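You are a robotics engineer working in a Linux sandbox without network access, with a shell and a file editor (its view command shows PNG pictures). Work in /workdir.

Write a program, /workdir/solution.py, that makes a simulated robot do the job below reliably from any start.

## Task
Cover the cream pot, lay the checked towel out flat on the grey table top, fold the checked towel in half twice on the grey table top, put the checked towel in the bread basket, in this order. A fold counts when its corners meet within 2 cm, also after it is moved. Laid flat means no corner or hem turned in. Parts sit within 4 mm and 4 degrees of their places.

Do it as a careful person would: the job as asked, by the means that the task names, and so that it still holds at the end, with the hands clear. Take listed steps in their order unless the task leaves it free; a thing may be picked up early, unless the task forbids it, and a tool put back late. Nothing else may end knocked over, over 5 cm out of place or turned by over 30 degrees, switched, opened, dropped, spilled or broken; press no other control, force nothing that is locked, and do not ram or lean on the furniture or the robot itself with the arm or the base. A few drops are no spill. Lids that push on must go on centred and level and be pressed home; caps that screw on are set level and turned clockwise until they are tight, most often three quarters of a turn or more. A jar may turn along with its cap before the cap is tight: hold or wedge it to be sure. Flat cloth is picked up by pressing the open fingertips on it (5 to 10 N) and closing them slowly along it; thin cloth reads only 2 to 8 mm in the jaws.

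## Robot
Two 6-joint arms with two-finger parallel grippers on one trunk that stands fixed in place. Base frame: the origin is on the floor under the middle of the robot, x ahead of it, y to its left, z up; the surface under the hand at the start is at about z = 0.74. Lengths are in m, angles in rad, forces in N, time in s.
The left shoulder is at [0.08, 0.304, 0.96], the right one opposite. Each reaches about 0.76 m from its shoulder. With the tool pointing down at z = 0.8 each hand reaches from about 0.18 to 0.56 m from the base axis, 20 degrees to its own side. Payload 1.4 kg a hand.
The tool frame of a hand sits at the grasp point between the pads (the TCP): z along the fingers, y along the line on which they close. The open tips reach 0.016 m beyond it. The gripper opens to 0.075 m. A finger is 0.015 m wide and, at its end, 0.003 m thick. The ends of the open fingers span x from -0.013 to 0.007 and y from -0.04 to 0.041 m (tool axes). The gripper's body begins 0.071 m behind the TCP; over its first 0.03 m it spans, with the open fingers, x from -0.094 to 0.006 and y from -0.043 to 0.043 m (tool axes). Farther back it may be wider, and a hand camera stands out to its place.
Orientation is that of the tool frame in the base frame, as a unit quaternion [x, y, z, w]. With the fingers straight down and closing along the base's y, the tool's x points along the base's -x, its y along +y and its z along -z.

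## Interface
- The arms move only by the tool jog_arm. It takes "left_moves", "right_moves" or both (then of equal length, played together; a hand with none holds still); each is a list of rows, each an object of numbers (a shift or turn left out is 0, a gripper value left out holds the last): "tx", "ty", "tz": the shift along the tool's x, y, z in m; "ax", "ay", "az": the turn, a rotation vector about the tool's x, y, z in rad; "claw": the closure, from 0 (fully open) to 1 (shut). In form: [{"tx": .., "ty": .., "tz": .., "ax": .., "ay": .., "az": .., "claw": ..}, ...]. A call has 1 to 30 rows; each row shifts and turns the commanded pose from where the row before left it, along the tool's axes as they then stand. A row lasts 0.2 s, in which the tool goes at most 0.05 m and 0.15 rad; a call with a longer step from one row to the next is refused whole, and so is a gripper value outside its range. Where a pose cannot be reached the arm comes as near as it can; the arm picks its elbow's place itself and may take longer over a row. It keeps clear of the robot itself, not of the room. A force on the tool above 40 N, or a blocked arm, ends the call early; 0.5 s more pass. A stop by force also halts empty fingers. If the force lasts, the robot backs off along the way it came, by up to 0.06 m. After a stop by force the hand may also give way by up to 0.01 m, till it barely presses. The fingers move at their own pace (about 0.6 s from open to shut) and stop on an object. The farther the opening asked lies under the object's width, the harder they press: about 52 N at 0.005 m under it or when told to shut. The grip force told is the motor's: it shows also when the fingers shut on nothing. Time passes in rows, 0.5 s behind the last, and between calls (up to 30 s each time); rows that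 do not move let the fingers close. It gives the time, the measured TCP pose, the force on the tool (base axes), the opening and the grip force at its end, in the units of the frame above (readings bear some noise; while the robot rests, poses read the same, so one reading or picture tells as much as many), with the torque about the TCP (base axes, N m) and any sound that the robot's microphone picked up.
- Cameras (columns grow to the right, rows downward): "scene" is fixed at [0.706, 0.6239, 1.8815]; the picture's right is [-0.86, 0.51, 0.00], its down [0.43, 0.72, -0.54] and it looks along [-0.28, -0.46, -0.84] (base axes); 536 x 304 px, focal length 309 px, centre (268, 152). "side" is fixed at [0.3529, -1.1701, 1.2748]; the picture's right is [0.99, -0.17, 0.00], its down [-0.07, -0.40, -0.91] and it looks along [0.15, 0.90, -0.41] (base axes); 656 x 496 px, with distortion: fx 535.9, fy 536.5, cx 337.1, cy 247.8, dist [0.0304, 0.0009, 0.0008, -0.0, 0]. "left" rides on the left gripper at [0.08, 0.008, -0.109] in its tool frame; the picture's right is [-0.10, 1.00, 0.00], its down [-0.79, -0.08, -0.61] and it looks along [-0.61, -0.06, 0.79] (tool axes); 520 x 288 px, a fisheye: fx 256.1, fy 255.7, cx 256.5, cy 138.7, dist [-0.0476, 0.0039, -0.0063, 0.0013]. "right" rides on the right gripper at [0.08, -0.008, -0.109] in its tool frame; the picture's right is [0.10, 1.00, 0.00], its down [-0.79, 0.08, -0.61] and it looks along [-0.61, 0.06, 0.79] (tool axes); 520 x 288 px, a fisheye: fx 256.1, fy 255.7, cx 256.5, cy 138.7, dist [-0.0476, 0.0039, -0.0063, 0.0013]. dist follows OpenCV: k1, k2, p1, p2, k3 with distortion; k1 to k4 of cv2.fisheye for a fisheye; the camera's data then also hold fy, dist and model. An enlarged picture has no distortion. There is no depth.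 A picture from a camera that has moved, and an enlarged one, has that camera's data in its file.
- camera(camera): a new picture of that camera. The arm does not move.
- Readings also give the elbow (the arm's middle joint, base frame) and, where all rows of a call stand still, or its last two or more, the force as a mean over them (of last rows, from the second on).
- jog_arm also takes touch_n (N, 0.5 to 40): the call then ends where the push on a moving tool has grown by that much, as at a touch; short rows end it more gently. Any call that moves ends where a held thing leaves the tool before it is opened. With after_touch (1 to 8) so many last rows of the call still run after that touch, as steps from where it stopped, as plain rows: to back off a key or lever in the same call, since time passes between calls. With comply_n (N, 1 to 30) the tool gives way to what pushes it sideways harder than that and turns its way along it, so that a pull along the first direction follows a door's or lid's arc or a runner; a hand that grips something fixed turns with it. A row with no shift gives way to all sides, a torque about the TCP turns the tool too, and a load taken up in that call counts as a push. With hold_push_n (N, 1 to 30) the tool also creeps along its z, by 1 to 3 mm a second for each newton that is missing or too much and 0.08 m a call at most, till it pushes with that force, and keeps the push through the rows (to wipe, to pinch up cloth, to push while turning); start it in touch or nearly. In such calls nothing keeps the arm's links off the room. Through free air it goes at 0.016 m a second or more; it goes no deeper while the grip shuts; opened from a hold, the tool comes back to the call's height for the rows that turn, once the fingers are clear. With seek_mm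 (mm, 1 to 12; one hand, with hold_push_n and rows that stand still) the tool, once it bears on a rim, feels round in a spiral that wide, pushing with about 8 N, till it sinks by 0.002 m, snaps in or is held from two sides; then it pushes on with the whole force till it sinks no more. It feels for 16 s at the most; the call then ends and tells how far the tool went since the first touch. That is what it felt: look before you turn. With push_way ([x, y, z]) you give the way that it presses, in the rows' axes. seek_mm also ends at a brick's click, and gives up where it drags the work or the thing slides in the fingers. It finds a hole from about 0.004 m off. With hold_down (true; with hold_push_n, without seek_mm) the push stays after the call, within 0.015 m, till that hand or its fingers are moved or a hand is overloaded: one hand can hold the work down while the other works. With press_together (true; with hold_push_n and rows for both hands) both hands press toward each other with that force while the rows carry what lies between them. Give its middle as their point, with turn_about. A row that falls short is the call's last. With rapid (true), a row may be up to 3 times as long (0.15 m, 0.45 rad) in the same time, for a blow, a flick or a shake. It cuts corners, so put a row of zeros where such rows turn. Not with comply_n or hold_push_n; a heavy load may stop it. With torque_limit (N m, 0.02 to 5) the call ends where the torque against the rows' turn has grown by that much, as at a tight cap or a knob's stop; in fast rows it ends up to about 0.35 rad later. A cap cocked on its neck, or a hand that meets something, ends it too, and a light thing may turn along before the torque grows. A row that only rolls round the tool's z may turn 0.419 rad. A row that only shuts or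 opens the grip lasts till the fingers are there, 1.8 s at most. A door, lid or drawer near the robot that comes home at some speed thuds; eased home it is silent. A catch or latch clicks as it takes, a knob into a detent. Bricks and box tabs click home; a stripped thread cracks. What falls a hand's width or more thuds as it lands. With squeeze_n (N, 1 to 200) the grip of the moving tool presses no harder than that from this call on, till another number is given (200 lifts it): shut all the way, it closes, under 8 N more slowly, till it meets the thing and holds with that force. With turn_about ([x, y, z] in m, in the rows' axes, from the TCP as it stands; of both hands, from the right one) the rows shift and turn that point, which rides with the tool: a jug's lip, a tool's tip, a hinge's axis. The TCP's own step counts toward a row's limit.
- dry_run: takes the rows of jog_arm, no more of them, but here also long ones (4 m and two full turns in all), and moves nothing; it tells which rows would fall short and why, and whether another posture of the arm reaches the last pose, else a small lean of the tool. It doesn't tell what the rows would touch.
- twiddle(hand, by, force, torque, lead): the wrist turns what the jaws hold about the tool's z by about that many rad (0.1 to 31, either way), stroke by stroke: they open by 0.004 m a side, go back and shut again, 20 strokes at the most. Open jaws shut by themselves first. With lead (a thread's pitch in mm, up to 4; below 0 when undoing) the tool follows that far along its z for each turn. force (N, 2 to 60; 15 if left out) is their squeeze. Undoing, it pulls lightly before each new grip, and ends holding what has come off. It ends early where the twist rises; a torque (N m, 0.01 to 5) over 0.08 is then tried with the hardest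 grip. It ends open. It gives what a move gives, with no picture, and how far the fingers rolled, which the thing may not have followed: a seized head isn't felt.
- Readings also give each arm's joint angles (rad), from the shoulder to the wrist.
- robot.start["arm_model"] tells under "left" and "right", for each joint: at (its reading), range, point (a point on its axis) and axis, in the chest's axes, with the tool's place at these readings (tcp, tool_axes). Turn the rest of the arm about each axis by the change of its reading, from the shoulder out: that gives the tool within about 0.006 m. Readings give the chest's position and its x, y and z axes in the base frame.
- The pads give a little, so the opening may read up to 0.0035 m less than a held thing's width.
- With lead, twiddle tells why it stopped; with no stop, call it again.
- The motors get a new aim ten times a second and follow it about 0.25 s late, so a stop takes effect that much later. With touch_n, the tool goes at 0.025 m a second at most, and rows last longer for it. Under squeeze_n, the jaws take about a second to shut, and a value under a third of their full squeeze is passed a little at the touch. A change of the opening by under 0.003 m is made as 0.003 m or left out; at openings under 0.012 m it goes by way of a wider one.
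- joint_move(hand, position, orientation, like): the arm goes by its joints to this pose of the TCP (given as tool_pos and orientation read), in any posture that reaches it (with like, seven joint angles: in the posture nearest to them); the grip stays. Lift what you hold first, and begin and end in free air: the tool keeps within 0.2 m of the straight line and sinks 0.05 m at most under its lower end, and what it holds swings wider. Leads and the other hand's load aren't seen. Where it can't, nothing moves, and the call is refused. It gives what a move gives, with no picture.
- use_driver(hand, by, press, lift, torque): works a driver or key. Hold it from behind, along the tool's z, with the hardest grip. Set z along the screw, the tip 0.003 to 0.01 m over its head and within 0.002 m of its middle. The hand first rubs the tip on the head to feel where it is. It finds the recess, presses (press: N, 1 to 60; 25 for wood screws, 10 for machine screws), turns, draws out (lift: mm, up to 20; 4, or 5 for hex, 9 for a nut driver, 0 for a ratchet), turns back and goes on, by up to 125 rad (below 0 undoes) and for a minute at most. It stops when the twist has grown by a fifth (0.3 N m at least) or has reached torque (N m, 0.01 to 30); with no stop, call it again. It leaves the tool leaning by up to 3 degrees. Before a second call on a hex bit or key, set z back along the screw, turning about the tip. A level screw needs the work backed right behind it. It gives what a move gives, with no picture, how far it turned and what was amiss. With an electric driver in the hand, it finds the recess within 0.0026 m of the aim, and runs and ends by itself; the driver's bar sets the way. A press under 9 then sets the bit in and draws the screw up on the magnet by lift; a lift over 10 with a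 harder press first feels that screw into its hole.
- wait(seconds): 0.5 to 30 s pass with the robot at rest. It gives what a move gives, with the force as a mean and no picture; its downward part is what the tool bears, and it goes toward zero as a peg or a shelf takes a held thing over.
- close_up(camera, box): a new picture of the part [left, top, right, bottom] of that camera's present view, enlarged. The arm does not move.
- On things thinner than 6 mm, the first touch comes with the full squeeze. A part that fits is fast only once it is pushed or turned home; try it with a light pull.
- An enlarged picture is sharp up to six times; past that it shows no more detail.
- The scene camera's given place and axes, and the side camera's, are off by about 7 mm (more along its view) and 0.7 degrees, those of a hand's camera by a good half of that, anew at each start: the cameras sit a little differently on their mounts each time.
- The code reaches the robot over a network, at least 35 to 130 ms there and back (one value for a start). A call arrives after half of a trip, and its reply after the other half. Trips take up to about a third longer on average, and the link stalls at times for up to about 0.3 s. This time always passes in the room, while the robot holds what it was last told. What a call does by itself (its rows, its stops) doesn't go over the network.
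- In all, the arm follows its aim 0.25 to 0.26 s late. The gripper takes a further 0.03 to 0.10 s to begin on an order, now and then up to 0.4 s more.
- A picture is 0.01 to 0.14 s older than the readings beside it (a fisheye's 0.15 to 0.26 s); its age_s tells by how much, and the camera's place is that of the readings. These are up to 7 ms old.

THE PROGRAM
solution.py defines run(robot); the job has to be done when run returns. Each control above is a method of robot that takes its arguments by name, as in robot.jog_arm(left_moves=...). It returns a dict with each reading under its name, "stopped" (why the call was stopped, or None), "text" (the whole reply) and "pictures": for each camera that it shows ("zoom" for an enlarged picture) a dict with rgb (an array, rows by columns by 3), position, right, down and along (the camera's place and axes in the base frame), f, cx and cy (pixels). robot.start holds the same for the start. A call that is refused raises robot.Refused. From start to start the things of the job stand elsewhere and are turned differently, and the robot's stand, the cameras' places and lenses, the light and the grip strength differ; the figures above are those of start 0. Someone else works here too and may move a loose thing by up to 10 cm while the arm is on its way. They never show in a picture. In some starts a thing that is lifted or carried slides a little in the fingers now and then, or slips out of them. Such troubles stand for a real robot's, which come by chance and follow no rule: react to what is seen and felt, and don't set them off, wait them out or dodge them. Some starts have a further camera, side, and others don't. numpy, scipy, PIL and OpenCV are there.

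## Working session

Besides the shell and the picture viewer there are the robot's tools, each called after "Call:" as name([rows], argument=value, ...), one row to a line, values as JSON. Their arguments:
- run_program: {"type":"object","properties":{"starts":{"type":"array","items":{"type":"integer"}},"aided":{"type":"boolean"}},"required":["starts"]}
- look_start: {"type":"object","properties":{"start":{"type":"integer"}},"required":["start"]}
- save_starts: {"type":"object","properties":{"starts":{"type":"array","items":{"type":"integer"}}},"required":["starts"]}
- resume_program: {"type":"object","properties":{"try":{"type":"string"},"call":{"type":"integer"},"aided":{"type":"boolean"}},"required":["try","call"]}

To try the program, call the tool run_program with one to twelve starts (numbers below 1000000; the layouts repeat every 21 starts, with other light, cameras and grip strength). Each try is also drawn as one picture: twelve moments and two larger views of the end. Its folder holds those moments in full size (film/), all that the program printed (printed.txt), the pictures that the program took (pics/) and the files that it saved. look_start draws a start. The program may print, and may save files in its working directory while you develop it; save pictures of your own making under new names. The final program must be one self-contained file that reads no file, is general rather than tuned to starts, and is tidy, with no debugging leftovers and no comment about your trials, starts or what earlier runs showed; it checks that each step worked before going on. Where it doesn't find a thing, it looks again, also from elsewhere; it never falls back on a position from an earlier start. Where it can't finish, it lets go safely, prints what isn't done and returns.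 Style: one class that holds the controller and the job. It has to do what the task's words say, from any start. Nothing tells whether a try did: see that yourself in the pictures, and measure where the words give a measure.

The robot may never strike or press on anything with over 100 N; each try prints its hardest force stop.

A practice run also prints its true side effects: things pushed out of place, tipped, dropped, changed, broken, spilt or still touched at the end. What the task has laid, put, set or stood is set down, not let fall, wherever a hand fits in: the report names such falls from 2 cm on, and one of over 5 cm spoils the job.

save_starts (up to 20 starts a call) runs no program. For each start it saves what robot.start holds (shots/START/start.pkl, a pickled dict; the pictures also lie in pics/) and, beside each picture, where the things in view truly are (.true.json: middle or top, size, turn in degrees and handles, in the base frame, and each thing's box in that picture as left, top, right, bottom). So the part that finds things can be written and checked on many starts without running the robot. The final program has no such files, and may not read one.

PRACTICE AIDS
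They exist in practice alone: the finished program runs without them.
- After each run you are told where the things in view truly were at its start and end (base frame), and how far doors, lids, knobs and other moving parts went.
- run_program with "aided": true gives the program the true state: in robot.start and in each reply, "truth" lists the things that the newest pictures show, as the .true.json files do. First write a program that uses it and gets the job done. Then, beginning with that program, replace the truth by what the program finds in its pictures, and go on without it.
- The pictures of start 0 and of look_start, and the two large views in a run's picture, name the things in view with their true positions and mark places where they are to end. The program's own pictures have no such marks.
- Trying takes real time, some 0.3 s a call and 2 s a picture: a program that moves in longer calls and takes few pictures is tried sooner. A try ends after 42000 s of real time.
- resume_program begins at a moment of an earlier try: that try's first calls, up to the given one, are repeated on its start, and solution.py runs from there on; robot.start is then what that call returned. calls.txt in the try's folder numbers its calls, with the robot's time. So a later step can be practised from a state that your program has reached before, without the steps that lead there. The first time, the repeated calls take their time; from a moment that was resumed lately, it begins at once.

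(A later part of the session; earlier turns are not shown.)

```bash
cd /workdir; cat src/30_sight.py src/35_lid.py src/50_fold.py src/devtail.py
```

```text
    # ------------------------------------------------------------------ seeing the towel

    def hidden(self, view, for_cloth=False):
        """The pixels of a hand's view that show its own gripper or, when looking for cloth, the pot."""
        height, width = view["rgb"].shape[:2]
        if view["camera"] not in HANDS:
            return np.zeros((height, width), np.uint8)
        position, axes = view["tool"]
        lines = sight_lines(view, np.stack(np.meshgrid(np.arange(width), np.arange(height)), -1)) @ view["axes"].T @ axes
        lens = (view["position"] - position) @ axes
        hits = lens + lines * (FINGERTIP[2] - lens[2]) / np.maximum(lines[..., 2:], 0.01)
        back, aside = 0.01 - hits[..., 0], abs(hits[..., 1]) - view["opening"] / 2
        mask = ((back > 0) & (aside > -0.004 - 0.1 * back) & (aside < 0.009 + 1.25 * back) | (back > 0.09)).astype(np.uint8)
        if for_cloth and (self.pot[:3] - view["position"]) @ view["axes"][:, 2] > 0.06:
            mask |= silhouette(view, round_body(((0.046, -0.06), (0.046, 0.01), (0.02, 0.04)), self.pot))
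        return mask

    def from_above(self, views):
        """A map of the table's log colours, less those of its bare top, and where they were seen."""
        points = at_height(GRID, TABLE_Z)
        inside = (abs(self.on_table(GRID)) < TABLE_HALF + 0.03).all(-1)
        colours, nearest = np.zeros(points.shape, np.float32), np.full(inside.shape, 0.8)
        for view in views:
            pixels = project(view, points).astype(np.float32)
            logs = np.log(cv2.GaussianBlur(view["rgb"].astype(np.float32), (0, 0), 1.2) + 6)
            logs = cv2.remap(logs, pixels, None, cv2.INTER_LINEAR, borderMode=cv2.BORDER_REPLICATE)
            seen = inside & (cv2.remap(1 - self.hidden(view, True), pixels, None, cv2.INTER_NEAREST) > 0)
            seen &= logs.max(-1) > np.median(logs[seen]) - 0.9
            blue = logs[..., 2] - logs[..., 0]
            change = cv2.blur(abs(blue - cv2.blur(blue, (15, 15))), (9, 9))
            bare = seen & (change <= np.percentile(change[seen], 15))
            distance = norm(points - view["position"])
            better = seen & (distance < nearest)
            colours[better], nearest[better] = logs[better] - np.median(logs[bare], axis=0), distance[better]
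        return colours, nearest < 0.8

    def towel_in(self, views):
        """The towel's outline on the map, with its area, its corners and the lie of its checks."""
        colours, seen = self.from_above(views)
        tint, blue = colours @ [0.75, -2, 1.25], colours @ [-1, 0, 1]
        stripes = cv2.morphologyEx(((tint > 0.05) & (blue > 0.02)).astype(np.uint8), cv2.MORPH_OPEN, disc(0.002))
        white = (blue < -0.04) & (blue > -0.3) & (colours[..., 0] > -0.1) & (cv2.dilate(stripes, disc(0.016)) > 0)
        white &= (abs(self.on_table(GRID)) < TABLE_HALF - 0.004).all(-1)
        mask = cv2.morphologyEx(stripes, cv2.MORPH_CLOSE, disc(0.014)) | white
        mask = cv2.morphologyEx(cv2.morphologyEx(mask, cv2.MORPH_CLOSE, disc(0.004)), cv2.MORPH_OPEN, disc(0.002))
        labels = ndimage.label(ndimage.binary_fill_holes(mask))[0]
        votes = np.bincount(labels[(blue > 0.3) & (labels > 0)], minlength=1)
        if votes.max() < 40:
            raise RuntimeError("the towel is not in view")
        mask = labels == votes.argmax()
        along, both, aside = (ndimage.gaussian_filter(np.clip(tint, -0.1, 0.3), 2.5, order) for order in ((2, 0), (1, 1), (0, 2)))
        bend = (along - aside + 2j * both) * mask
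        weave = ndimage.gaussian_filter(bend**2, 6) / (ndimage.gaussian_filter(abs(bend)**2, 6) + 1e-7)
        towel = SimpleNamespace(mask=mask, seen=seen, colours=colours, weave=weave, points=GRID[mask],
                                area=mask.sum() * CELL**2 / (TOWEL_LONG * TOWEL_SHORT))
        towel.corners = self.corners_of(towel)
        return towel

    def corners_of(self, towel):
        """The points of an outline, each with its tip, the way into the cloth and how like a hemmed corner it is."""
        window = disc(0.03).astype(np.float32)
        share = cv2.filter2D((towel.mask | ~towel.seen).astype(np.float32), -1, window / window.sum())
        share = np.where(towel.mask & ~ndimage.binary_erosion(towel.mask), share, 1)
        corners = []
        for index in np.argwhere((share < 0.39) & (share == ndimage.minimum_filter(share, 21))):
            tip = GRID[tuple(index)]
            inward = unit(towel.points[norm(towel.points - tip) < 0.04].mean(0) - tip)
            weave = on_map(towel.weave, tip + np.outer([0.025, 0.04, 0.055], inward)).mean()
            likeness = -(weave * np.exp(-4j * bearing(inward))).real - 10 * max(abs(share[tuple(index)] - 0.26) - 0.02, 0)
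            free = self.off_basket(tip) > 0.025 and (abs(self.on_table(tip + 0.02 * inward)) < TABLE_HALF).all()
            if free and all(norm(corner.tip - tip) > 0.02 for corner in corners):
                corners.append(SimpleNamespace(tip=tip, inward=inward, likeness=likeness))
        return corners

    def overlook(self, aside=None):
        """Look across the working part of the table, each hand from its own side."""
        aside, views = self.centre if aside is None else aside, []
        limits = self.on_table(np.array([[0.4, -0.46], [0.4, 0.48]]))[:, 1]
        for lean in (-0.05, 0.33):
            self.move({hand: [self.raised(hand), self.station(hand, -0.19, np.clip(aside + 0.22 * SIDE[hand], *limits), 0.3, -1.4 * SIDE[hand], lean)]
                       for hand in HANDS}, claw=0, rest=2)
            views += [self.look(hand, WIDE_BOX) for hand in HANDS]
        return self.towel_in(views)

    @staticmethod
    def outermost(towel, points, direction):
        """The one of some points of the towel that lies farthest in a direction, taken as a corner."""
        tip = points[(points @ direction).argmax()]
        return SimpleNamespace(tip=tip, inward=unit(towel.points[norm(towel.points - tip) < 0.04].mean(0) - tip), likeness=0)

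    def same_corner(self, towel, corner):
        """A corner as a new look at the towel shows it."""
        found = [seen for seen in towel.corners if norm(seen.tip - corner.tip) < 0.05]
        if found:
            return min(found, key=lambda seen: norm(seen.tip - corner.tip))
        near = towel.points[norm(towel.points - corner.tip) < 0.08]
        if len(near) < 200:
            raise RuntimeError("the corner is not where it was")
        return self.outermost(towel, near, -corner.inward)

    @staticmethod
    def rectangle_of(towel):
        """The corners of the rectangle round the towel, and how far the cloth stays off each."""
        box = cv2.boxPoints(cv2.minAreaRect(towel.points.astype(np.float32))).astype(float)
        return box, np.array([norm(towel.points - corner).min() for corner in box])

    # ------------------------------------------------------------------ covering the pot

    def inspect_pot(self, hand):
        """Look at the pot and its lid from three sides and measure their poses. Tells whether both were found."""
        views, middle = [], (self.pot + self.lid)[:3] / 2
        for swing in (-0.6, 0.6, 0):
            self.regard(hand, middle, 0.13, swing)
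            views.append(self.look_at(hand, middle, 0.07 + norm(self.pot[:2] - self.lid[:2]) * 0.6))
        pot, lid = self.blue_things(views)
        if lid is None:
            return False
        if lid[2] < POT_RIM:
            (pot, pot_fits), (lid, lid_fits) = self.fit_round(views, POT, pot, 0.001), self.fit_round(views, LID, lid, 0.2)
            lid_fits *= lid[2] < POT_RIM - 0.025
        else:
            pot = self.pot if norm(self.pot[:2] - pot[:2]) < 0.04 else pot
            (lid, lid_fits), pot_fits = self.fit_round(views, LID_ON_POT, pot, 0.2), 1
        self.note("inspected", pot, lid, round(pot_fits, 2), round(lid_fits, 2))
        if min(pot_fits, lid_fits) > 0.6 and abs(pot[2] - POT_RIM) < 0.012 and norm(lid[3:]) < 0.5:
            self.pot, self.lid = pot, lid
            return True
        return False

    def covered(self):
        return norm(self.lid[:2] - self.pot[:2]) < 0.013 and abs(self.lid[2] - self.pot[2]) < 0.007 and norm(self.lid[3:]) < 0.07

    def knob_place(self, hand, lid, lean, back=0.0):
        """The place at which the pads close on the knob, with the fingers leaning by so much against the lid's axis."""
        heading = bearing(lid[:2] - SHOULDER[hand][:2])
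        place = np.r_[lid[:3] + turn([*lid[3:], 0]) @ (KNOB * UP), heading, lean - lid[3:] @ across(way(heading)), lid[3:] @ way(heading)]
        place[:3] += axes_at(place) @ [0.004, 0, 0.01 - back]
        return place

    def take_lid(self, hand):
        """Grip the lid by its knob and lift it. Returns the fingers' lean against it and its place in the tool's axes."""
        for _ in range(3):
            demands = ((self.lid, 4), (self.pot + [0, 0, 0.02, 0, 0], 2))
            lean = min(np.arange(0.5, 1.01, 0.025), key=lambda lean: lean + sum(
                weight * (self.orientation(hand, self.knob_place(hand, pose, lean - 0.025), 0) is None) for pose, weight in demands))
            place = self.knob_place(hand, self.lid, lean, 0.04)
            self.move({hand: [shifted(place, rise=0.03), place]}, pace=0.03, claw=0.3)
            self.settle([hand])
            view = self.look_at(hand, self.lid, 0.08)
            lid, fits = self.fit_round([view], LID if self.lid[2] < POT_RIM - 0.015 else LID_ON_POT, self.lid, 0.02)
            self.note("lid near", lid, round(fits, 2), round(lean, 2))
            # The towel may hide the rim from here; then it is enough that the knob shows where it was.
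            if fits < 0.7 and self.blue_in(view, 0.27)[silhouette(view, round_body(LID[-2:], self.lid))].mean() > 0.7:
                break
            moved = norm(lid[:3] - self.lid[:3])
            if fits < 0.7 or moved > 0.03:
                raise RuntimeError("the lid is not where it was")
            self.lid = lid
            if moved < 0.008:
                break
        self.move({hand: [self.knob_place(hand, self.lid, lean)]}, pace=0.012)
        self.settle([hand], 0.0015)
        self.grip([hand], 0)
        self.note("lid grip", self.opening(hand), self.fingertips(hand) - self.place[hand][:3])
        position, axes = self.pose(hand)
        self.lift([hand], 0.03, pace=0.015)
        if not 0.016 < self.opening(hand) < 0.025:
            raise RuntimeError("the jaws do not hold the knob")
        return lean, (self.lid[:3] - position) @ axes * [1, 0, 1]

    def set_lid(self, hand, lean, held, bias):
        """Measure the lid in the jaws, hold it over the pot, measure the pot under it and ease it down."""
        def place_for(point):
            place = np.r_[point, bearing(point - SHOULDER[hand]), lean, 0]
            axes = self.orientation(hand, place)
            place[:3] += (axes_at(place) if axes is None else axes) @ (FINGERTIP - held)
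            return place

        def held_pose():
            position, axes = self.pose(hand)
            return np.r_[position + axes @ held, 0, 0]

        aside = across(unit(self.pot[:2] - SHOULDER[hand][:2]))
        place = place_for(self.pot[:3] + np.r_[np.copysign(0.095, aside @ (self.lid - self.pot)[:2]) * aside, 0.03])
        self.move({hand: [shifted(self.place[hand], rise=max(place[2] - self.place[hand][2], 0)), place]}, pace=0.03, rest=2)
        lid, fits = self.fit_round([self.look_at(hand, held_pose(), 0.06)], LID_IN_HAND, held_pose(), 0.02)
        self.note("lid held", lid, round(fits, 2), (lid - held_pose())[:3] @ self.pose(hand)[1])
        if fits < 0.5 or self.opening(hand) < 0.01:
            raise RuntimeError("the lid has slipped")
        held = held + (lid - held_pose())[:3] @ self.pose(hand)[1]
        for _ in range(3):
            seat = place_for(self.pot[:3] + np.r_[bias, 0])
            self.move({hand: [shifted(seat, rise=0.037), shifted(seat, rise=0.027)]}, pace=0.02)
            self.settle([hand], 0.001, 2)
            pot, fits = self.fit_round([self.look_at(hand, self.pot, 0.065)], POT, self.pot, 0.001, 0.001, round_body(LID, held_pose()))
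            self.note("pot near", pot, round(fits, 2), (pot - self.pot)[:3] * 1000)
            moved = norm(pot - self.pot)
            if fits < (0.5 if moved > 0.005 else 0.1):
                raise RuntimeError("the pot is not where it was")
            self.pot = pot
            if moved < 0.005:
                break
        seat = place_for(self.pot[:3] + np.r_[bias, 0])
        for rise in (0.023, 0.02, 0.016, 0.012, 0.009, 0.006, 0.003, 0, -0.003):
            self.place[hand] = shifted(seat, rise=rise)
            self.settle([hand], 0, 1)
            self.note("lid down", (self.fingertips(hand) - seat[:3]) * 1000)
            if rise < 0.005 and self.fingertips(hand)[2] > self.place[hand][2] + 0.0045:
                break
        self.lid = self.pot.copy()

    def cover_pot(self):
        bias, home = np.zeros(2), None
        for _ in range(8):
            hand = min(HANDS, key=lambda hand: norm(self.lid[:3] - SHOULDER[hand]))
            self.park(OTHER[hand])
            if not self.inspect_pot(hand):
                self.search_pot(hand)
                continue
            if self.covered():
                return self.park(hand)
            if self.lid[2] > POT_RIM - 0.015:
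                # A lid that catches on the rim has to go toward its low side.
                bias = bias / 2 - 0.002 * unit(across(self.lid[3:]))
            else:
                home = self.lid
            try:
                self.set_lid(hand, *self.take_lid(hand), bias)
            except RuntimeError as setback:
                self.note("TROUBLE lid", setback)
                if self.holds(hand):
                    self.lid = self.lid if home is None else home
                    self.move({hand: [shifted(self.knob_place(hand, self.lid, self.place[hand][4]), rise=rise) for rise in (0.08, 0.002)]}, pace=0.02)
            self.take_stock(hand)
            self.grip([hand], 0.05)
            back = -0.04 * axes_at(self.place[hand])[:, 2]
            self.move({hand: [shifted(self.place[hand], back[:2], back[2] + 0.005)]}, pace=0.02)
        raise RuntimeError("the lid does not sit on the pot")

    def search_pot(self, hand):
        """Look for the pot and its lid from higher up and all round where they were."""
        views = [self.look("scene")]
        for swing in (-0.7, 0, 0.7):
            self.regard(hand, self.pot[:3], 0.2, swing)
            views.append(self.look(hand))
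        pot, lid = self.blue_things(views)
        if lid is not None:
            self.pot, self.lid = pot, lid


    # ------------------------------------------------------------------ folding the towel and putting it away

    def frame_of(self, towel):
        """The middle of the rectangle round the towel, and the steps from there to its far and its left side."""
        box = self.rectangle_of(towel)[0]
        ahead, aside = sorted((box[1:3] - box[:2]) / 2, key=lambda step: -abs(unit(step) @ way(self.table_turn)))
        return box.mean(0), ahead * np.sign(ahead @ way(self.table_turn)), aside * np.sign(aside @ across(way(self.table_turn)))

    @staticmethod
    def reach_of(towel, point, direction):
        """How far the cloth goes on from a point in a direction."""
        offsets = towel.points - point
        return (offsets[abs(offsets @ across(direction)) < 0.02] @ direction).max()

    @staticmethod
    def course(origin, direction, heading, steps):
        """Places along a line, from rows of the distance, the height and the fingers' backward slant."""
        back = -direction @ np.c_[way(heading), across(way(heading))]
        return [place_at(origin + distance * direction, height, heading, *(slant * back)) for distance, height, slant in steps]

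    def trail(self, courses, gap=0.035):
        """Lift the cloth clear of the table, trail it out along its course and let it go."""
        self.move({hand: [np.r_[self.place[hand][:2], course[0][2], self.place[hand][3:]]] for hand, course in courses.items()}, pace=0.03)
        self.note("shot2", "lifted")
        self.move({hand: course[:1] for hand, course in courses.items()}, pace=0.03, rest=4)
        self.check_hold(courses)
        self.note("shot2", "hangs")
        self.move({hand: course[1:] for hand, course in courses.items()}, pace=0.02, rest=1)
        self.check_hold(courses)
        self.note("shot2", "down")
        self.let_go(courses, gap)

    def fold_lengthwise(self, towel):
        """Pinch up the middle of both short hems and trail the two halves out, one on the other."""
        middle, ahead, aside = self.frame_of(towel)
        places = {}
        for hand in HANDS:
            outward = SIDE[hand] * unit(aside)
            hem = towel.points[(towel.points - middle) @ outward > norm(aside) - 0.05]
            level = middle + np.percentile((hem - middle) @ unit(ahead), [3, 97]).mean() * unit(ahead)
            places[hand] = self.grasp_place(hand, level + (self.reach_of(towel, level, outward) - 0.015) * outward, aside, 0.15)
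        if not self.pinch(places, rise=0.025):
            raise RuntimeError("the jaws do not catch the short hems")
        self.note("shot2", "ridge")
        apart = norm(self.fingertips("left") - self.fingertips("right"))
        travel = min(0.23, -0.03 - self.abreast(0.29))
        centre = np.clip(self.on_table(np.array([0.4, 0.0]))[1], self.basket_edge + 0.29, 0.33)
        steps = ((0, 0.172, 0), (0, 0.147, 0), (travel - 0.125, 0.102, 0.18), (travel - 0.028, 0.045, 0.54), (travel, 0.022, 0.6))
        self.trail({hand: self.course(self.spot(-0.03, centre + apart / 2 * SIDE[hand]), -way(self.table_turn),
                                      self.table_turn + np.pi / 2 * np.sign(self.place[hand][3] - self.table_turn), steps) for hand in HANDS})
        return centre

    def fold_across(self, towel):
        """Pinch up the middle of the strip and draw both its ends up over the table's left edge, which keeps them from turning under."""
        middle, ahead, _ = self.frame_of(towel)
        middle = middle + unit(ahead) * (self.reach_of(towel, middle, unit(ahead)) - self.reach_of(towel, middle, -unit(ahead))) / 2
        self.park("right")
        if not self.pinch({"left": self.grasp_place("left", middle, ahead, 0.15)}, rise=0.03):
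            raise RuntimeError("the jaws do not catch the strip")
        self.note("shot2", "ridge")
        lane = max(-0.19, self.abreast(0.33))
        travel = max(0.3, TABLE_HALF[1] - self.on_table(np.array([0.4, 0.08]))[1])
        steps = ((-0.06, 0.25, 0), (-0.06, 0.1, 0), (0.02, 0.08, 0.2), (0.14, 0.04, 0.5), (travel, 0.022, 0.6))
        self.trail({"left": self.course(self.spot(lane, TABLE_HALF[1]), -across(way(self.table_turn)), self.table_turn, steps)})
        return TABLE_HALF[1] - travel + 0.08

    def scoop(self, towel):
        """Slide the right hand's lower finger under the last crease and shut the jaws on all four layers."""
        middle, ahead, aside = self.frame_of(towel)
        inward = unit(aside)
        crease = middle - inward * self.reach_of(towel, middle, -inward)
        start = place_at(crease - 0.003 * inward - 0.018 * unit(ahead), 0.018, bearing(ahead), 0, 1.1)
        self.park("left")
        self.move({"right": [self.raised("right"), shifted(start, rise=0.1), shifted(start, rise=0.02)]}, claw=0.47)
        self.settle(["right"], 0.0025, 2)
        self.nudge({"right": -0.026 * UP})
        self.nudge({"right": np.r_[0.052 * inward, 0]}, 0.005, touch_n=18)
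        self.grip(["right"], 0)
        self.note("scooped", self.opening("right"))
        self.move({"right": [shifted(self.place["right"], rise=0.06), place_at(crease + 0.09 * inward, 0.15, start[3])]}, pace=0.025)

    def put_in_basket(self, towel):
        """Take the folded towel by its crease and draw it over the basket's far rim onto its floor."""
        self.scoop(towel)
        along = way(self.basket[2])
        steps = ((-0.04, 0.25, 0), (-0.04, 0.21, 0), (0.03, 0.198, 0.1), (0.095, 0.158, 0.3), (0.135, 0.1, 0.4), (0.16, 0.07, 0.4), (0.222, 0.03, 0.4))
        self.trail({"right": self.course(self.basket[:2] + BASKET_HALF[0] * along, -along, self.basket[2] - np.pi / 2, steps)}, 0.03)
        self.park("right")


# ======== development harness
import pickle, sys, time, traceback
np.set_printoptions(precision=3, suppress=True, linewidth=200)
class Logged:
    def __init__(s, robot):
        s._r = robot; s.start = robot.start; s.Refused = robot.Refused; s.log = [('start', {}, robot.start)]; s.th = {}; s.t0 = time.time(); s.t = 0
        s.note(robot.start)
    def note(s, r):
        for t in r.get('truth', []): s.th[t['name']] = t
        s.t = r.get('time_s', s.t)
    def __getattr__(s, n):
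        def f(**k):
            try: r = getattr(s._r, n)(**k)
            except s.Refused as e:
                s.say('REFUSED', n, list(k), str(e)[:200])
                if 'push_way' not in k: raise RuntimeError('refused')
                k.pop('push_way')
                try: r = getattr(s._r, n)(**k)
                except s.Refused: k.pop('hold_push_n'); r = getattr(s._r, n)(**k)
            s.log.append((n, k, r)); s.note(r)
            odd = [q + ': ' + str(v)[:150] for q, v in r.items() if 'reach' in q or q == 'stopped' and v or 'sound' in q or 'heard' in q]
            if odd: s.say('!!', *odd)
            return r
        return f
    def say(s, *a): print('[%d %.0fs %.0fr]' % (len(s.log) - 1, s.t, time.time() - s.t0), *a, flush=True)
    def towel(s, tag=''):
        t = s.th.get('checked towel')
        if t: s.say(tag, 'towel', np.array(t['own_corners']).tolist(), t['lies_open'], t['top_z']); return np.array(t['own_corners'])
def dev_zoom(J, cam, P, rad):
    if cam not in J.robot.start.get('pictures', {}): v = J.look(cam)
    else: v = J.view_of(cam, J.robot.start['pictures'][cam])
    H, W = v['rgb'].shape[:2]; u = project(v, P); d = rad * v['f'] / norm(np.array(P) - v['position']); u = np.clip(u, 5, [W - 5, H - 5])
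    return J.look(cam, [int(max(0, u[0] - d)), int(max(0, u[1] - d)), int(min(W, u[0] + d)), int(min(H, u[1] + d))])
def packed(log):
    pack = lambda p: {**p, 'rgb': cv2.imencode('.jpg', p['rgb'][..., ::-1], [cv2.IMWRITE_JPEG_QUALITY, 96, cv2.IMWRITE_JPEG_SAMPLING_FACTOR, cv2.IMWRITE_JPEG_SAMPLING_FACTOR_444])[1].tobytes()}
    return [(n, k, {**r, 'pictures': {c: pack(p) for c, p in r.get('pictures', {}).items()}}) for n, k, r in log]
def run(robot):
    out = sys.stdout; sys.stdout = open('out.txt', 'w'); R = Logged(robot)
    try: experiment(R)
    except Exception: traceback.print_exc(file=sys.stdout); print(traceback.format_exc()[-80:], file=out)
    finally: R.say('end'); sys.stdout.close(); sys.stdout = out; pickle.dump(packed(R.log), open('log.pkl', 'wb'))
```

```bash
cd /workdir; cat build.sh v.sh tmp/base.py tmp/e7.py tmp/state.py dev.py tmp/sub.py tmp/y.py; ls runs | tail -40
```

```text
#!/bin/bash
cd /workdir; cat src/[0-9]*.py src/devtail.py "$@" > solution.py; python3 -m py_compile solution.py; date
#!/bin/bash
# v.sh EXP "dict": build with a variant
cd /workdir; echo "V=$2" > tmp/var.py; ./build.sh tmp/st.py tmp/base.py tmp/var.py $1
LAYOUTS={0: [0.564, 0.436, 0.345, -0.363], 1: [0.595, 0.196, 0.45, -0.518], 2: [0.734, 0.29, 0.483, -0.496], 3: [0.275, 0.726, 0.716, 0.027], 4: [0.647, 0.035, 0.401, -0.687], 5: [0.607, 0.198, 0.441, -0.519], 6: [0.656, 0.304, 0.441, -0.395], 7: [0.681, 0.192, 0.45, -0.525], 8: [0.641, 0.042, 0.395, -0.688], 9: [0.695, 0.303, 0.41, -0.423], 10: [0.6, 0.283, 0.445, -0.453], 11: [0.622, 0.21, 0.439, -0.56], 12: [0.605, 0.341, 0.373, -0.436], 13: [0.579, 0.261, 0.391, -0.447], 14: [0.693, 0.396, 0.41, -0.324], 15: [0.497, 0.336, 0.304, -0.402], 16: [0.645, 0.432, 0.44, -0.322], 17: [0.695, 0.179, 0.441, -0.586], 18: [0.593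, 0.278, 0.345, -0.514], 19: [0.643, 0.276, 0.379, -0.512], 20: [0.655, 0.297, 0.413, -0.448]}
def layout(R):
    k=np.array(R.th['sour cream lid']['centre'][:2]+R.th['basket']['top'][:2]); return min(LAYOUTS,key=lambda s:norm(k-LAYOUTS[s]))
def setup(R):
    J=TowelJob(R)
    def note(*a):
        R.say(*a); th=R.th
        if a[0]=='table' and 'grey table top' in th: T=th['grey table top']; R.say('  ERR',(a[1]-np.r_[T['top'][:2],np.radians(T['yaw']+90)])*[1000,1000,57.3])
        if a[0]=='basket' and 'basket' in th: T=th['basket']; R.say('  ERR',(a[1]-np.r_[T['top'][:2],np.radians(T['yaw']+90)])*[1000,1000,57.3])
        if a[0] in('inspected','lid held') and 'sour cream lid' in th: R.say('  TRUE',th['sour cream pot']['centre'],th['sour cream lid']['centre'],th['sour cream lid']['tilt'])
        if a[0] in('hanging','laid','TROUBLE','shot','shot2'):
            P=at_height(J.spot(-0.17,J.centre),0.8)
            if a[0]=='shot2':
                H=[J.fingertips(h) for h in HANDS if J.holds(h)]; P=np.mean(H,0) if H else np.mean(fresh(J,R),0); P[2]=(P[2]+.74)/2
            dev_zoom(J,'side' if a[0] in('shot2','hanging') and 'side' in R.start['pictures'] and not(a[0]=='shot2' and P[1]<-.3 and P[1]*R.start['pictures']['side']['position'][1]>0) else 'scene',P,0.4 if a[0]!='shot2' else 0.25); R.towel()
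        if a[0]=='setting':
            for h in a[1:]: R.say(h,J.fingertips(h))
    J.note=note
    return J
def gaps(R,tag,pairs):
    C=R.towel(); R.say('GAP',tag,[((C[a]-C[b])*1000).round().tolist() for a,b in pairs])
def fresh(J,R):
    if not any(t['name']=='checked towel' for t in R.log[-1][2].get('truth',[])): J.look('scene')
    return np.array(R.th['checked towel']['own_corners'])
KEYS='joint_error base_error mount table_middle table_turn pot lid basket basket_edge board_edge centre'.split()
def keep(J): pickle.dump({k:getattr(J,k) for k in KEYS},open('job.pkl','wb'))
def restore(R):
    now=R.wait(seconds=0.5); R.camera(camera='scene'); t0=R.start['time_s']
    s=min(STATES,key=lambda s:min(abs(t-t0)+1000*norm(np.array(p)-now['left_tool_pos']) for t,p in STATES[s][2])); st,d,_=STATES[s]
    R.start={**st,'pictures':{c:{**p,'rgb':np.zeros(p['rgb'],np.uint8)} for c,p in st['pictures'].items()}}
    J=setup(R); J.__dict__.update(d); J.state=now; keep(J); pickle.dump(R.start,open('start.pkl','wb'))
    for h in HANDS: J.take_stock(h)
    R.say('restored',s); return J,s
class Late(Exception): pass
def dims(J,R,towel,tag):
    box,g=J.rectangle_of(towel); R.say('DIMS',tag,round(towel.area,3),np.sort(norm(box[1:3]-box[:2])),g,J.on_table(box.mean(0)))
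def experiment(R):
    s=layout(R); k=ORDER.index(s) if s in ORDER else s
    J=setup(R); J.yaw=(.6,-.15)[k%2]; R.say('layout',s,k,J.yaw); J.survey()
    try: J.cover_pot(); R.say('COVERED')
    except RuntimeError as e: R.say('NOT COVERED',e); J.lid=J.pot.copy(); J.grip(HANDS,0.07); [J.park(h) for h in HANDS]
    keep(J); note=J.note
    def timed(*a):
        note(*a)
        if a[0]=='LAY': J.yaw=0.45-J.yaw if a[2]=='away' and getattr(J,'n',0) else J.yaw; J.n=getattr(J,'n',0)+(a[2]=='away'); R.say('yaw',J.yaw)
        if a[0]=='ROUND' and R.t>LIMIT: raise Late()
    J.note=timed
    try: towel=J.flatten(); R.say('FLAT')
    except Late: return
    centre=J.fold_lengthwise(towel); towel=J.overlook(centre); J.note('shot'); gaps(R,1,((0,3),(1,2))); dims(J,R,towel,1)
    aside=J.fold_across(towel); towel=J.overlook(aside); J.note('shot'); gaps(R,2,((0,3),(1,2),(0,1),(2,3))); dims(J,R,towel,2)
    J.put_in_basket(towel); dev_zoom(J,'scene',at_height(J.basket,0.75),0.22); gaps(R,3,((0,3),(1,2),(0,1),(2,3)))
    J.regard('right',at_height(J.basket,0.75),0.22); dims(J,R,J.towel_in([J.look('right',WIDE_BOX)]),3); J.look('right'); J.park('right')
ORDER=[0,1,2,4,5,6,8,9,12,13,15,18]; LIMIT=480
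"""state.py RUN_START... -> tmp/st.py with the job's state for resumes (keyed by layout)"""
import sys; sys.path.insert(0,'.')
from dev import *
import base64,zlib
out={}
for run in sys.argv[1:]:
    L=log(run); res=os.path.exists(f'runs/{run}/start.pkl')
    if not os.path.exists(f'runs/{run}/job.pkl'): J,V,L=scene_job(run)
    st=dict(pickle.load(open(f'runs/{run}/start.pkl','rb')) if res else L[0][2]); st['pictures']={c:{**p,'rgb':p['rgb'].shape} for c,p in st['pictures'].items()}; st.pop('truth',None); st.pop('text',None)
    f=f'runs/{run}/job.pkl'
    keys='joint_error base_error mount table_middle table_turn pot lid basket basket_edge board_edge centre'.split()
    d=pickle.load(open(f,'rb')) if os.path.exists(f) else {k:getattr(J,k) for k in keys}
    if not os.path.exists(f):
        import re; txt=open(f'runs/{run}/out.txt').read(); num=lambda k:np.array(re.findall(r'r\] '+k+r' \[([^\]]*)\]',txt)[-1].split(),float)
        t=num('table'); d.update(table_middle=t[:2],table_turn=t[2],basket=num('basket'))
    out[run]=(st,d,[(r['time_s'],list(r['left_tool_pos'])) for n,k,r in L if 'left_tool_pos' in r])
open('tmp/st.py','w').write('import base64,zlib\nSTATES=pickle.loads(zlib.decompress(base64.b64decode(%r)))\n'%base64.b64encode(zlib.compress(pickle.dumps(out))))
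"""offline helpers"""
import glob,pickle,json,sys,os,types,numpy as np,cv2
from mont import mont
np.set_printoptions(precision=4,suppress=True,linewidth=200)
def source(): return ''.join(open(f).read() for f in sorted(glob.glob('/workdir/src/[0-9]*.py')))
S=types.ModuleType('S'); open('/workdir/tmp/cur.py','w').write(source()); exec(compile(source(),'/workdir/tmp/cur.py','exec'),S.__dict__)
def log(run):
    L=pickle.load(open(f'/workdir/runs/{run}/log.pkl','rb'))
    for n,k,r in L:
        for p in r.get('pictures',{}).values():
            if isinstance(p['rgb'],bytes): p['rgb']=cv2.imdecode(np.frombuffer(p['rgb'],np.uint8),1)[...,::-1].copy()
    return L
def job(start): return S.TowelJob(types.SimpleNamespace(start=start,Refused=ValueError))
def truth(s):
    th={}
    for f in glob.glob(f'/workdir/shots/{s%21}/pics/*.true.json')+glob.glob(f'/workdir/shots/{s%21+21}/pics/*.true.json'):
        for t in json.load(open(f))['things']: th[t['name']]=t
    return th
def rect(c,size,yaw,z):
    a=np.radians(yaw); R=np.array([[np.cos(a),-np.sin(a)],[np.sin(a),np.cos(a)]])
    C=np.array([[-1,-1],[1,-1],[1,1],[-1,1],[-1,-1]])*np.array(size[:2])/2@R.T+c[:2]
    P=np.vstack([np.linspace(C[i],C[i+1],40) for i in range(4)]); return np.c_[P,np.full(len(P),z)]
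def draw(v,pts=(),k=1,col=(0,0,255),r=1,im=None):
    if im is None: im=cv2.resize(v['rgb'][...,::-1],None,fx=k,fy=k,interpolation=cv2.INTER_CUBIC).copy()
    for P in pts:
        for u in S.project(v,np.reshape(P,(-1,3))):
            if abs(u).max()<1e4: cv2.circle(im,(int((u[0]+.5)*k),int((u[1]+.5)*k)),r,col,-1)
    return im
def outlines(th):
    a=np.linspace(0,6.3,40); c=th['sour cream pot']['centre']; T=th['grey table top']; B=th['basket']; Sb=th['serving board']
    return np.c_[c[0]+.037*np.cos(a),c[1]+.037*np.sin(a),a*0+.803],rect(T['top'],T['size'],T['yaw'],.74),rect(B['top'],[.235,.305],B['yaw']+90,.785),rect(Sb['centre'],Sb['size'],Sb['yaw'],.748)
def replay(run):
    """job with calibration and all views {call: view}"""
    L=log(run); J=job(L[0][2]); V={}
    for i,(n,k,r) in enumerate(L):
        if 'left_tool_pos' in r: J.state=r
        if n in('camera','close_up'): V[i]=J.view_of(k['camera'],r['pictures'].get('zoom') or r['pictures'][k['camera']])
    f=f'/workdir/runs/{run}/cal.pkl'
    if os.path.exists(f): J.joint_error,J.base_error,J.mount=pickle.load(open(f,'rb'))
    else:
        J.calibrate([v for v in V.values() if v['camera'] in S.HANDS and v.get('model')=='fisheye'][:12 if run<'014' else 16]); pickle.dump((J.joint_error,J.base_error,J.mount),open(f,'wb'))
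    for v in V.values():
        if v['camera'] in S.HANDS: J.locate(v)
    return J,V,L
def heat(x,lo,hi): return cv2.applyColorMap(np.clip((np.nan_to_num(x,nan=lo)-lo)/(hi-lo)*255,0,255).astype(np.uint8),cv2.COLORMAP_JET)
def show_towel(t,k=2,pts=(),box=None,dots=()):
    im=np.clip(np.exp(t.colours)*140,0,255).astype(np.uint8)[...,::-1]*t.seen[...,None]
    c=t.points.mean(0); lo,hi=(np.array([c[0]-.23,c[1]-.33]),np.array([c[0]+.23,c[1]+.33])) if box is None else map(np.array,box)
    i0=np.maximum(((lo-S.GRID[0,0])/S.CELL).astype(int),0); i1=((hi-S.GRID[0,0])/S.CELL).astype(int)
    cut=lambda a:cv2.resize(a[i0[0]:i1[0],i0[1]:i1[1]],None,fx=k,fy=k,interpolation=cv2.INTER_LINEAR)
    im=cut(im.astype(np.uint8)).copy(); m=cut(t.mask.astype(np.uint8)*255)>127; im[m^S.ndimage.binary_erosion(m)]=(0,255,255)
    px=lambda p:tuple((((np.array(p[:2])-S.GRID[0,0])/S.CELL-i0+.5)*k).astype(int)[::-1].tolist())
    for c in t.corners: cv2.circle(im,px(c.tip),4,(0,0,255),1); cv2.line(im,px(c.tip),px(c.tip+c.inward*.025),(0,0,255),2)
    for p in pts: cv2.drawMarker(im,px(p),(0,255,0),cv2.MARKER_TILTED_CROSS,9,2)
    for p in dots: cv2.circle(im,px(p),4,(255,0,255),-1)
    return im[::-1,::-1].copy()
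def scene_job(run):
    J,V,L=replay(run); th={}
    for n,k,r in L:
        for t in r.get('truth',[]): th.setdefault(t['name'],t)
    T=th['grey table top']; J.table_middle=np.array(T['top'][:2]); J.table_turn=np.radians(T['yaw']+90); J.note=lambda *a:None
    J.pot=np.r_[J.spot(.05,.305),.803,0,0]; J.lid=J.pot.copy(); J.board_edge=.003
    B=th['basket']; J.basket=np.r_[B['top'][:2],np.radians(B['yaw']+90)]; J.centre=np.clip(J.on_table(np.array([.4,0]))[1],0.26,0.345)
    a=J.basket[2]-J.table_turn; J.basket_edge=J.on_table(J.basket)[1]+abs(np.sin(a))*0.15+np.cos(a)*0.1175
    return J,V,L
def corners_at(L,i):
    for n,k,r in L[i::-1]:
        for t in r.get('truth',[]):
            if t['name']=='checked towel': return np.array(t['own_corners'])
    return []
def towel_at(J,V,L,i,**k):
    """map from the hand views that end at or just before call i"""
    j=max(q for q in V if q<=i and V[q]['camera'] in S.HANDS); hv=lambda q:q in V and V[q]['camera'] in S.HANDS; vs=[V[j]]+([V[q] for q in (j-1,j-3,j-4) if hv(q)] if hv(j-1) else [])
    t=J.towel_in(vs); return t,corners_at(L,j)
def label(im,s): cv2.putText(im,s,(3,14),0,0.5,(0,255,0),1); return im
def sub(f,a,b):
    f='/workdir/src/'+f; s=open(f).read(); assert s.count(a)==1,(f,s.count(a),a); open(f,'w').write(s.replace(a,b))
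def method(f,name,new):
    """replace a method (with decorators) by new text"""
    import re
    f='/workdir/src/'+f; s=open(f).read()
    m=re.search(r'(    @staticmethod\n)?    def '+name+r'\(.*?\n(?=    def |    @|    # ---|\Z)',s,re.S); assert m,name
    open(f,'w').write(s[:m.start()]+(new.strip('\n')+'\n\n' if new.strip() else '')+s[m.end():])
"""y.py RUN_START COLS [from [to]]: all fixed-camera zooms"""
import sys; sys.path.insert(0,'.')
from dev import *
ims=[]; cols=int(sys.argv[2]); lo,hi=(list(map(int,sys.argv[3:]))+[0,9999][len(sys.argv)-3:])
for run in sys.argv[1].split(','):
  for i,(n,k,r) in enumerate(log(run)):
    if n=='close_up' and k['camera'] not in S.HANDS and lo<=i<=hi: ims.append(label(r['pictures']['zoom']['rgb'][...,::-1].copy(),str(i)))
mont(ims,'tmp/m.png',cols,1560//cols)
015_start14
015_start15
015_start16
015_start2
015_start4
015_start5
015_start6
015_start7
015_start9
016_start42
016_start43
016_start44
016_start46
016_start47
016_start48
016_start49
016_start51
016_start54
016_start55
016_start57
016_start58
017_start7
018_start7
019_start7
020_start7
021_start7
022_start7
023_start7
024_start63
024_start64
024_start65
024_start67
024_start68
024_start69
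024_start71
024_start72
024_start75
024_start76
024_start78
024_start81
```

```bash
cd /workdir; grep -n "def lay" -A42 src_016/40_towel.py | head -120; grep -n "def fling" -A25 src_016/40_towel.py; cat tmp/chain2.py | head -60; cat tmp/rounds.py
```

```text
147:    def lay(self, centre, apart, yaws, course, fling):
148-        """Carry the towel, hanging between both hands, through (ahead, height) pairs."""
149-        steps = [self.span_places(ahead, centre, height, apart, np.interp(height, [0.04, 0.15], yaws[::-1])) for ahead, height in course]
150-        self.move({hand: [steps[0][hand]] for hand in HANDS}, pace=0.035, rest=3)
151-        self.check_hold(HANDS)
152-        self.note("hanging")
153-        self.move({hand: [step[hand] for step in steps[1:]] for hand in HANDS}, rest=1, **({"pace": 0.14, "rapid": True} if fling else {"pace": 0.028}))
154-        self.check_hold(HANDS)
155-
156-    def trail_out(self, hand, hang):
157-        """Lift the towel, which hangs by so much from one hand, and trail it out along the table to that hand's side."""
158-        side, limit = SIDE[hand], TABLE_HALF[1] - 0.04
159-        tail = np.clip(self.on_table(np.array([0.4, -0.18 * side]))[1], self.basket_edge + 0.08, limit - 0.05)
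160-        head = min(tail + 0.48 * side, limit)
161-        height = np.sqrt(max((hang - 0.04)**2 - (head - tail)**2, 0.08**2))
162-        self.move({hand: [np.r_[self.place[hand][:2], max(self.place[hand][2], TABLE_Z + 0.3), self.place[hand][3:]],
163-                          self.station(hand, LANE, tail + 0.1 * side, hang + 0.03), self.station(hand, LANE, tail, hang + 0.03),
164-                          self.station(hand, LANE, tail + 0.08 * side, hang - 0.025), self.station(hand, LANE, head, height)]})
165-        return head
166-
167-    def draw_out(self, hand, hang):
168-        """Trail the towel out with one hand and find its tail with the other."""
169-        other = OTHER[hand]
170-        head = self.trail_out(hand, hang)
171-        self.check_hold([hand])
172-        self.move({other: [self.station(other, LANE - 0.08, head - 0.44 * SIDE[hand], 0.3, 0)]}, claw=0, rest=2)
173-        towel = self.towel_in([self.look(other, WIDE_BOX)])
174-        self.note("shot", "tail")
175-        return self.outermost(towel, towel.points, SIDE[other] * across(way(self.table_turn)))
176-
177-    def take_heap(self, hand, towel):
178-        """Pinch the towel somewhere near its middle."""
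179-        for aside in (0.05, -0.05, 0):
180-            self.regard(hand, at_height(towel.points.mean(0), TABLE_Z), 0.2)
181-            towel = self.towel_in([self.look(hand, WIDE_BOX)])
182-            depth = ndimage.distance_transform_edt(towel.mask)[towel.mask] * CELL
183-            points = towel.points[depth > min(0.045, 0.8 * depth.max())]
184-            point = points[norm(points - towel.points.mean(0) - [0, aside]).argmin()]
185-            if self.pinch({hand: self.grasp_place(hand, point, point - SHOULDER[hand][:2])}):
186-                return
187-        raise RuntimeError("the jaws do not catch the towel")
188-
189-    def take_any_corner(self, towel, doubt):
import numpy as np,sys
sys.path.insert(0,'tmp')
from chain import MODELS,show
def batch(R,h0,model,L=.31,n=8,mu=.6,damp=.7,dt=.002,stiff=.02):
    B,K,_=R.shape; P=np.concatenate([np.zeros((B,1,2)),np.cumsum(R,1)],1); P[...,1]+=h0[:,None]; l=L/n
    d,t1,t2=model; y1=P[:,0].copy(); y2=y1.copy(); X=y1[:,None]+np.outer(np.arange(n+1),[0,-l]); V=np.zeros_like(X); w=np.r_[0,np.ones(n-1),2]
    got=np.zeros(B,bool); ang=np.zeros(B); vx=np.zeros(B); hmin=np.zeros(B); tmin=np.zeros(B); back=np.zeros(B); x1=np.zeros(B)
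    for t in np.arange(0,K*.2+.6,dt):
        s=np.clip((t-d)/.2,0,K-1e-9); k=int(s); u=P[:,k]+(s-k)*R[:,k]
        y1+=(u-y1)*dt/t1; y2=y2+(y1-y2)*dt/t2 if t2 else y1
        V[...,1]-=9.81*dt; V*=1-damp*dt; Y=X+V*dt; Y[:,0]=y2
        c=(Y[:,:-2]+Y[:,2:]-2*Y[:,1:-1])*.002; Y[:,1:-1]+=2*c; Y[:,:-2]-=c; Y[:,2:]-=c; Y[:,0]=y2
        for it in range(8):
            for par in (0,1):
                a=np.arange(par,n,2); e=Y[:,a+1]-Y[:,a]; m=np.sqrt((e*e).sum(-1))[...,None]; c=e*(1-l/m)/(w[a]+w[a+1])[:,None]
                Y[:,a]+=c*w[a,None]; Y[:,a+1]-=c*w[a+1,None]
        pen=np.maximum(-Y[...,1],0); Y[...,1]+=pen; s=Y[...,0]-X[...,0]; Y[...,0]-=np.sign(s)*np.minimum(abs(s),mu*pen)
        new=~got&(pen[:,-1]>0); e=Y[:,-3]-Y[:,-1]; ang[new]=np.degrees(np.arctan2(e[new,0],e[new,1])); vx[new]=V[new,-1,0]; x1[new]=Y[new,-1,0]; got|=new
        V=(Y-X)/dt; X=Y; hmin=np.minimum(hmin,y2[:,0]); tmin=np.minimum(tmin,X[:,-1,0])
    return dict(ang=ang,vx=vx,tip=X[:,-1,0],hand=X[:,0,0],cmin=P[...,0].min(1),hmin=hmin,tmin=tmin,x1=x1,z=X[:,0,1])
def rows_of(p):
    R=p[:,1:11].reshape(-1,5,2).copy(); R*=np.minimum(1,.125/np.linalg.norm(R,axis=-1,keepdims=True)); h0=np.clip(p[:,0],.345,.42)
    end=R.sum(1); goal=np.c_[p[:,11]-end[:,0],.03-h0-end[:,1]]
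    return np.concatenate([R,np.stack([goal*.4,goal*.35,goal*.25],1)],1),h0
if __name__=='__main__':
    rng=np.random.default_rng(0); m=np.r_[.36,-.07,0,-.07,-.01,.05,-.07,.07,-.09,.04,-.07,.09]; sd=np.r_[.02,[.025]*10,.03]
    for g in range(14):
        p=m+sd*rng.standard_normal((300,12)); R,h0=rows_of(p); sc=[]
        for M in MODELS:
            o=batch(R,h0,M); sc.append((o['cmin']-o['tip'])-3*np.maximum(.297-(o['hand']-o['tip']),0)-.003*np.maximum(50-o['ang'],0)-.2*np.maximum(-o['vx']-.05,0)-.3*abs(o['tmin']-o['tip'])-.002*np.maximum(o['ang']-85,0))
        s=.5*np.min(sc,0)+.5*np.mean(sc,0)-.15*np.linalg.norm(R,axis=-1).max(1); b=np.argsort(-s)[:30]; m=p[b].mean(0); sd=.6*p[b].std(0)+.45*sd
        print(g,s[b].mean().round(3),flush=True)
    R,h0=rows_of(m[None]); print(R[0].round(3).tolist(),h0)
    for M in MODELS: print({k:v.round(3)[0] for k,v in batch(R,h0,M).items()})
    show([(R[0],h0[0])])
import re,sys,glob
run=sys.argv[1]
for f in sorted(glob.glob(f'runs/{run}_start*/out.txt'),key=lambda f:int(re.search(r'start(\d+)',f)[1])):
    s=re.search(r'start(\d+)',f)[1]
    if sys.argv[2:] and s not in sys.argv[2:]: continue
    o=[]; op=None
    for l in open(f):
        l=re.sub(r'np\.float\d+\(([^)]*)\)',r'\1',l).replace('np.','').strip(); m=re.match(r'\[(\d+) (\d+)s \d+r\]\s+(.*)',l)
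        if not m: continue
        c,t,x=m.groups()
        if x.startswith('layout'): o.append(x)
        if x.startswith('towel'): op=x.split()[-2]
        if x.startswith('flat?'): o.append(f'={op}@{c}')
        if x.startswith('ROUND'): o.append('\n    '+t+'s '+x[6:].split(' [')[1][:60])
        if x.startswith("LAY"): o.append(x[4:]+f" ({c})")
        if x.startswith("yaw") and "away" in o[-1]: o.append(x[:9])
        if x.startswith("stretched"): o.append("s"+x.split()[1])
        if x.startswith(('TROUBLE','RECOVER','NOT',"FLAT","GAP","DIMS","Runt","end")): o.append(f'[{c}] '+x[:90])
    print(s,*o)
```

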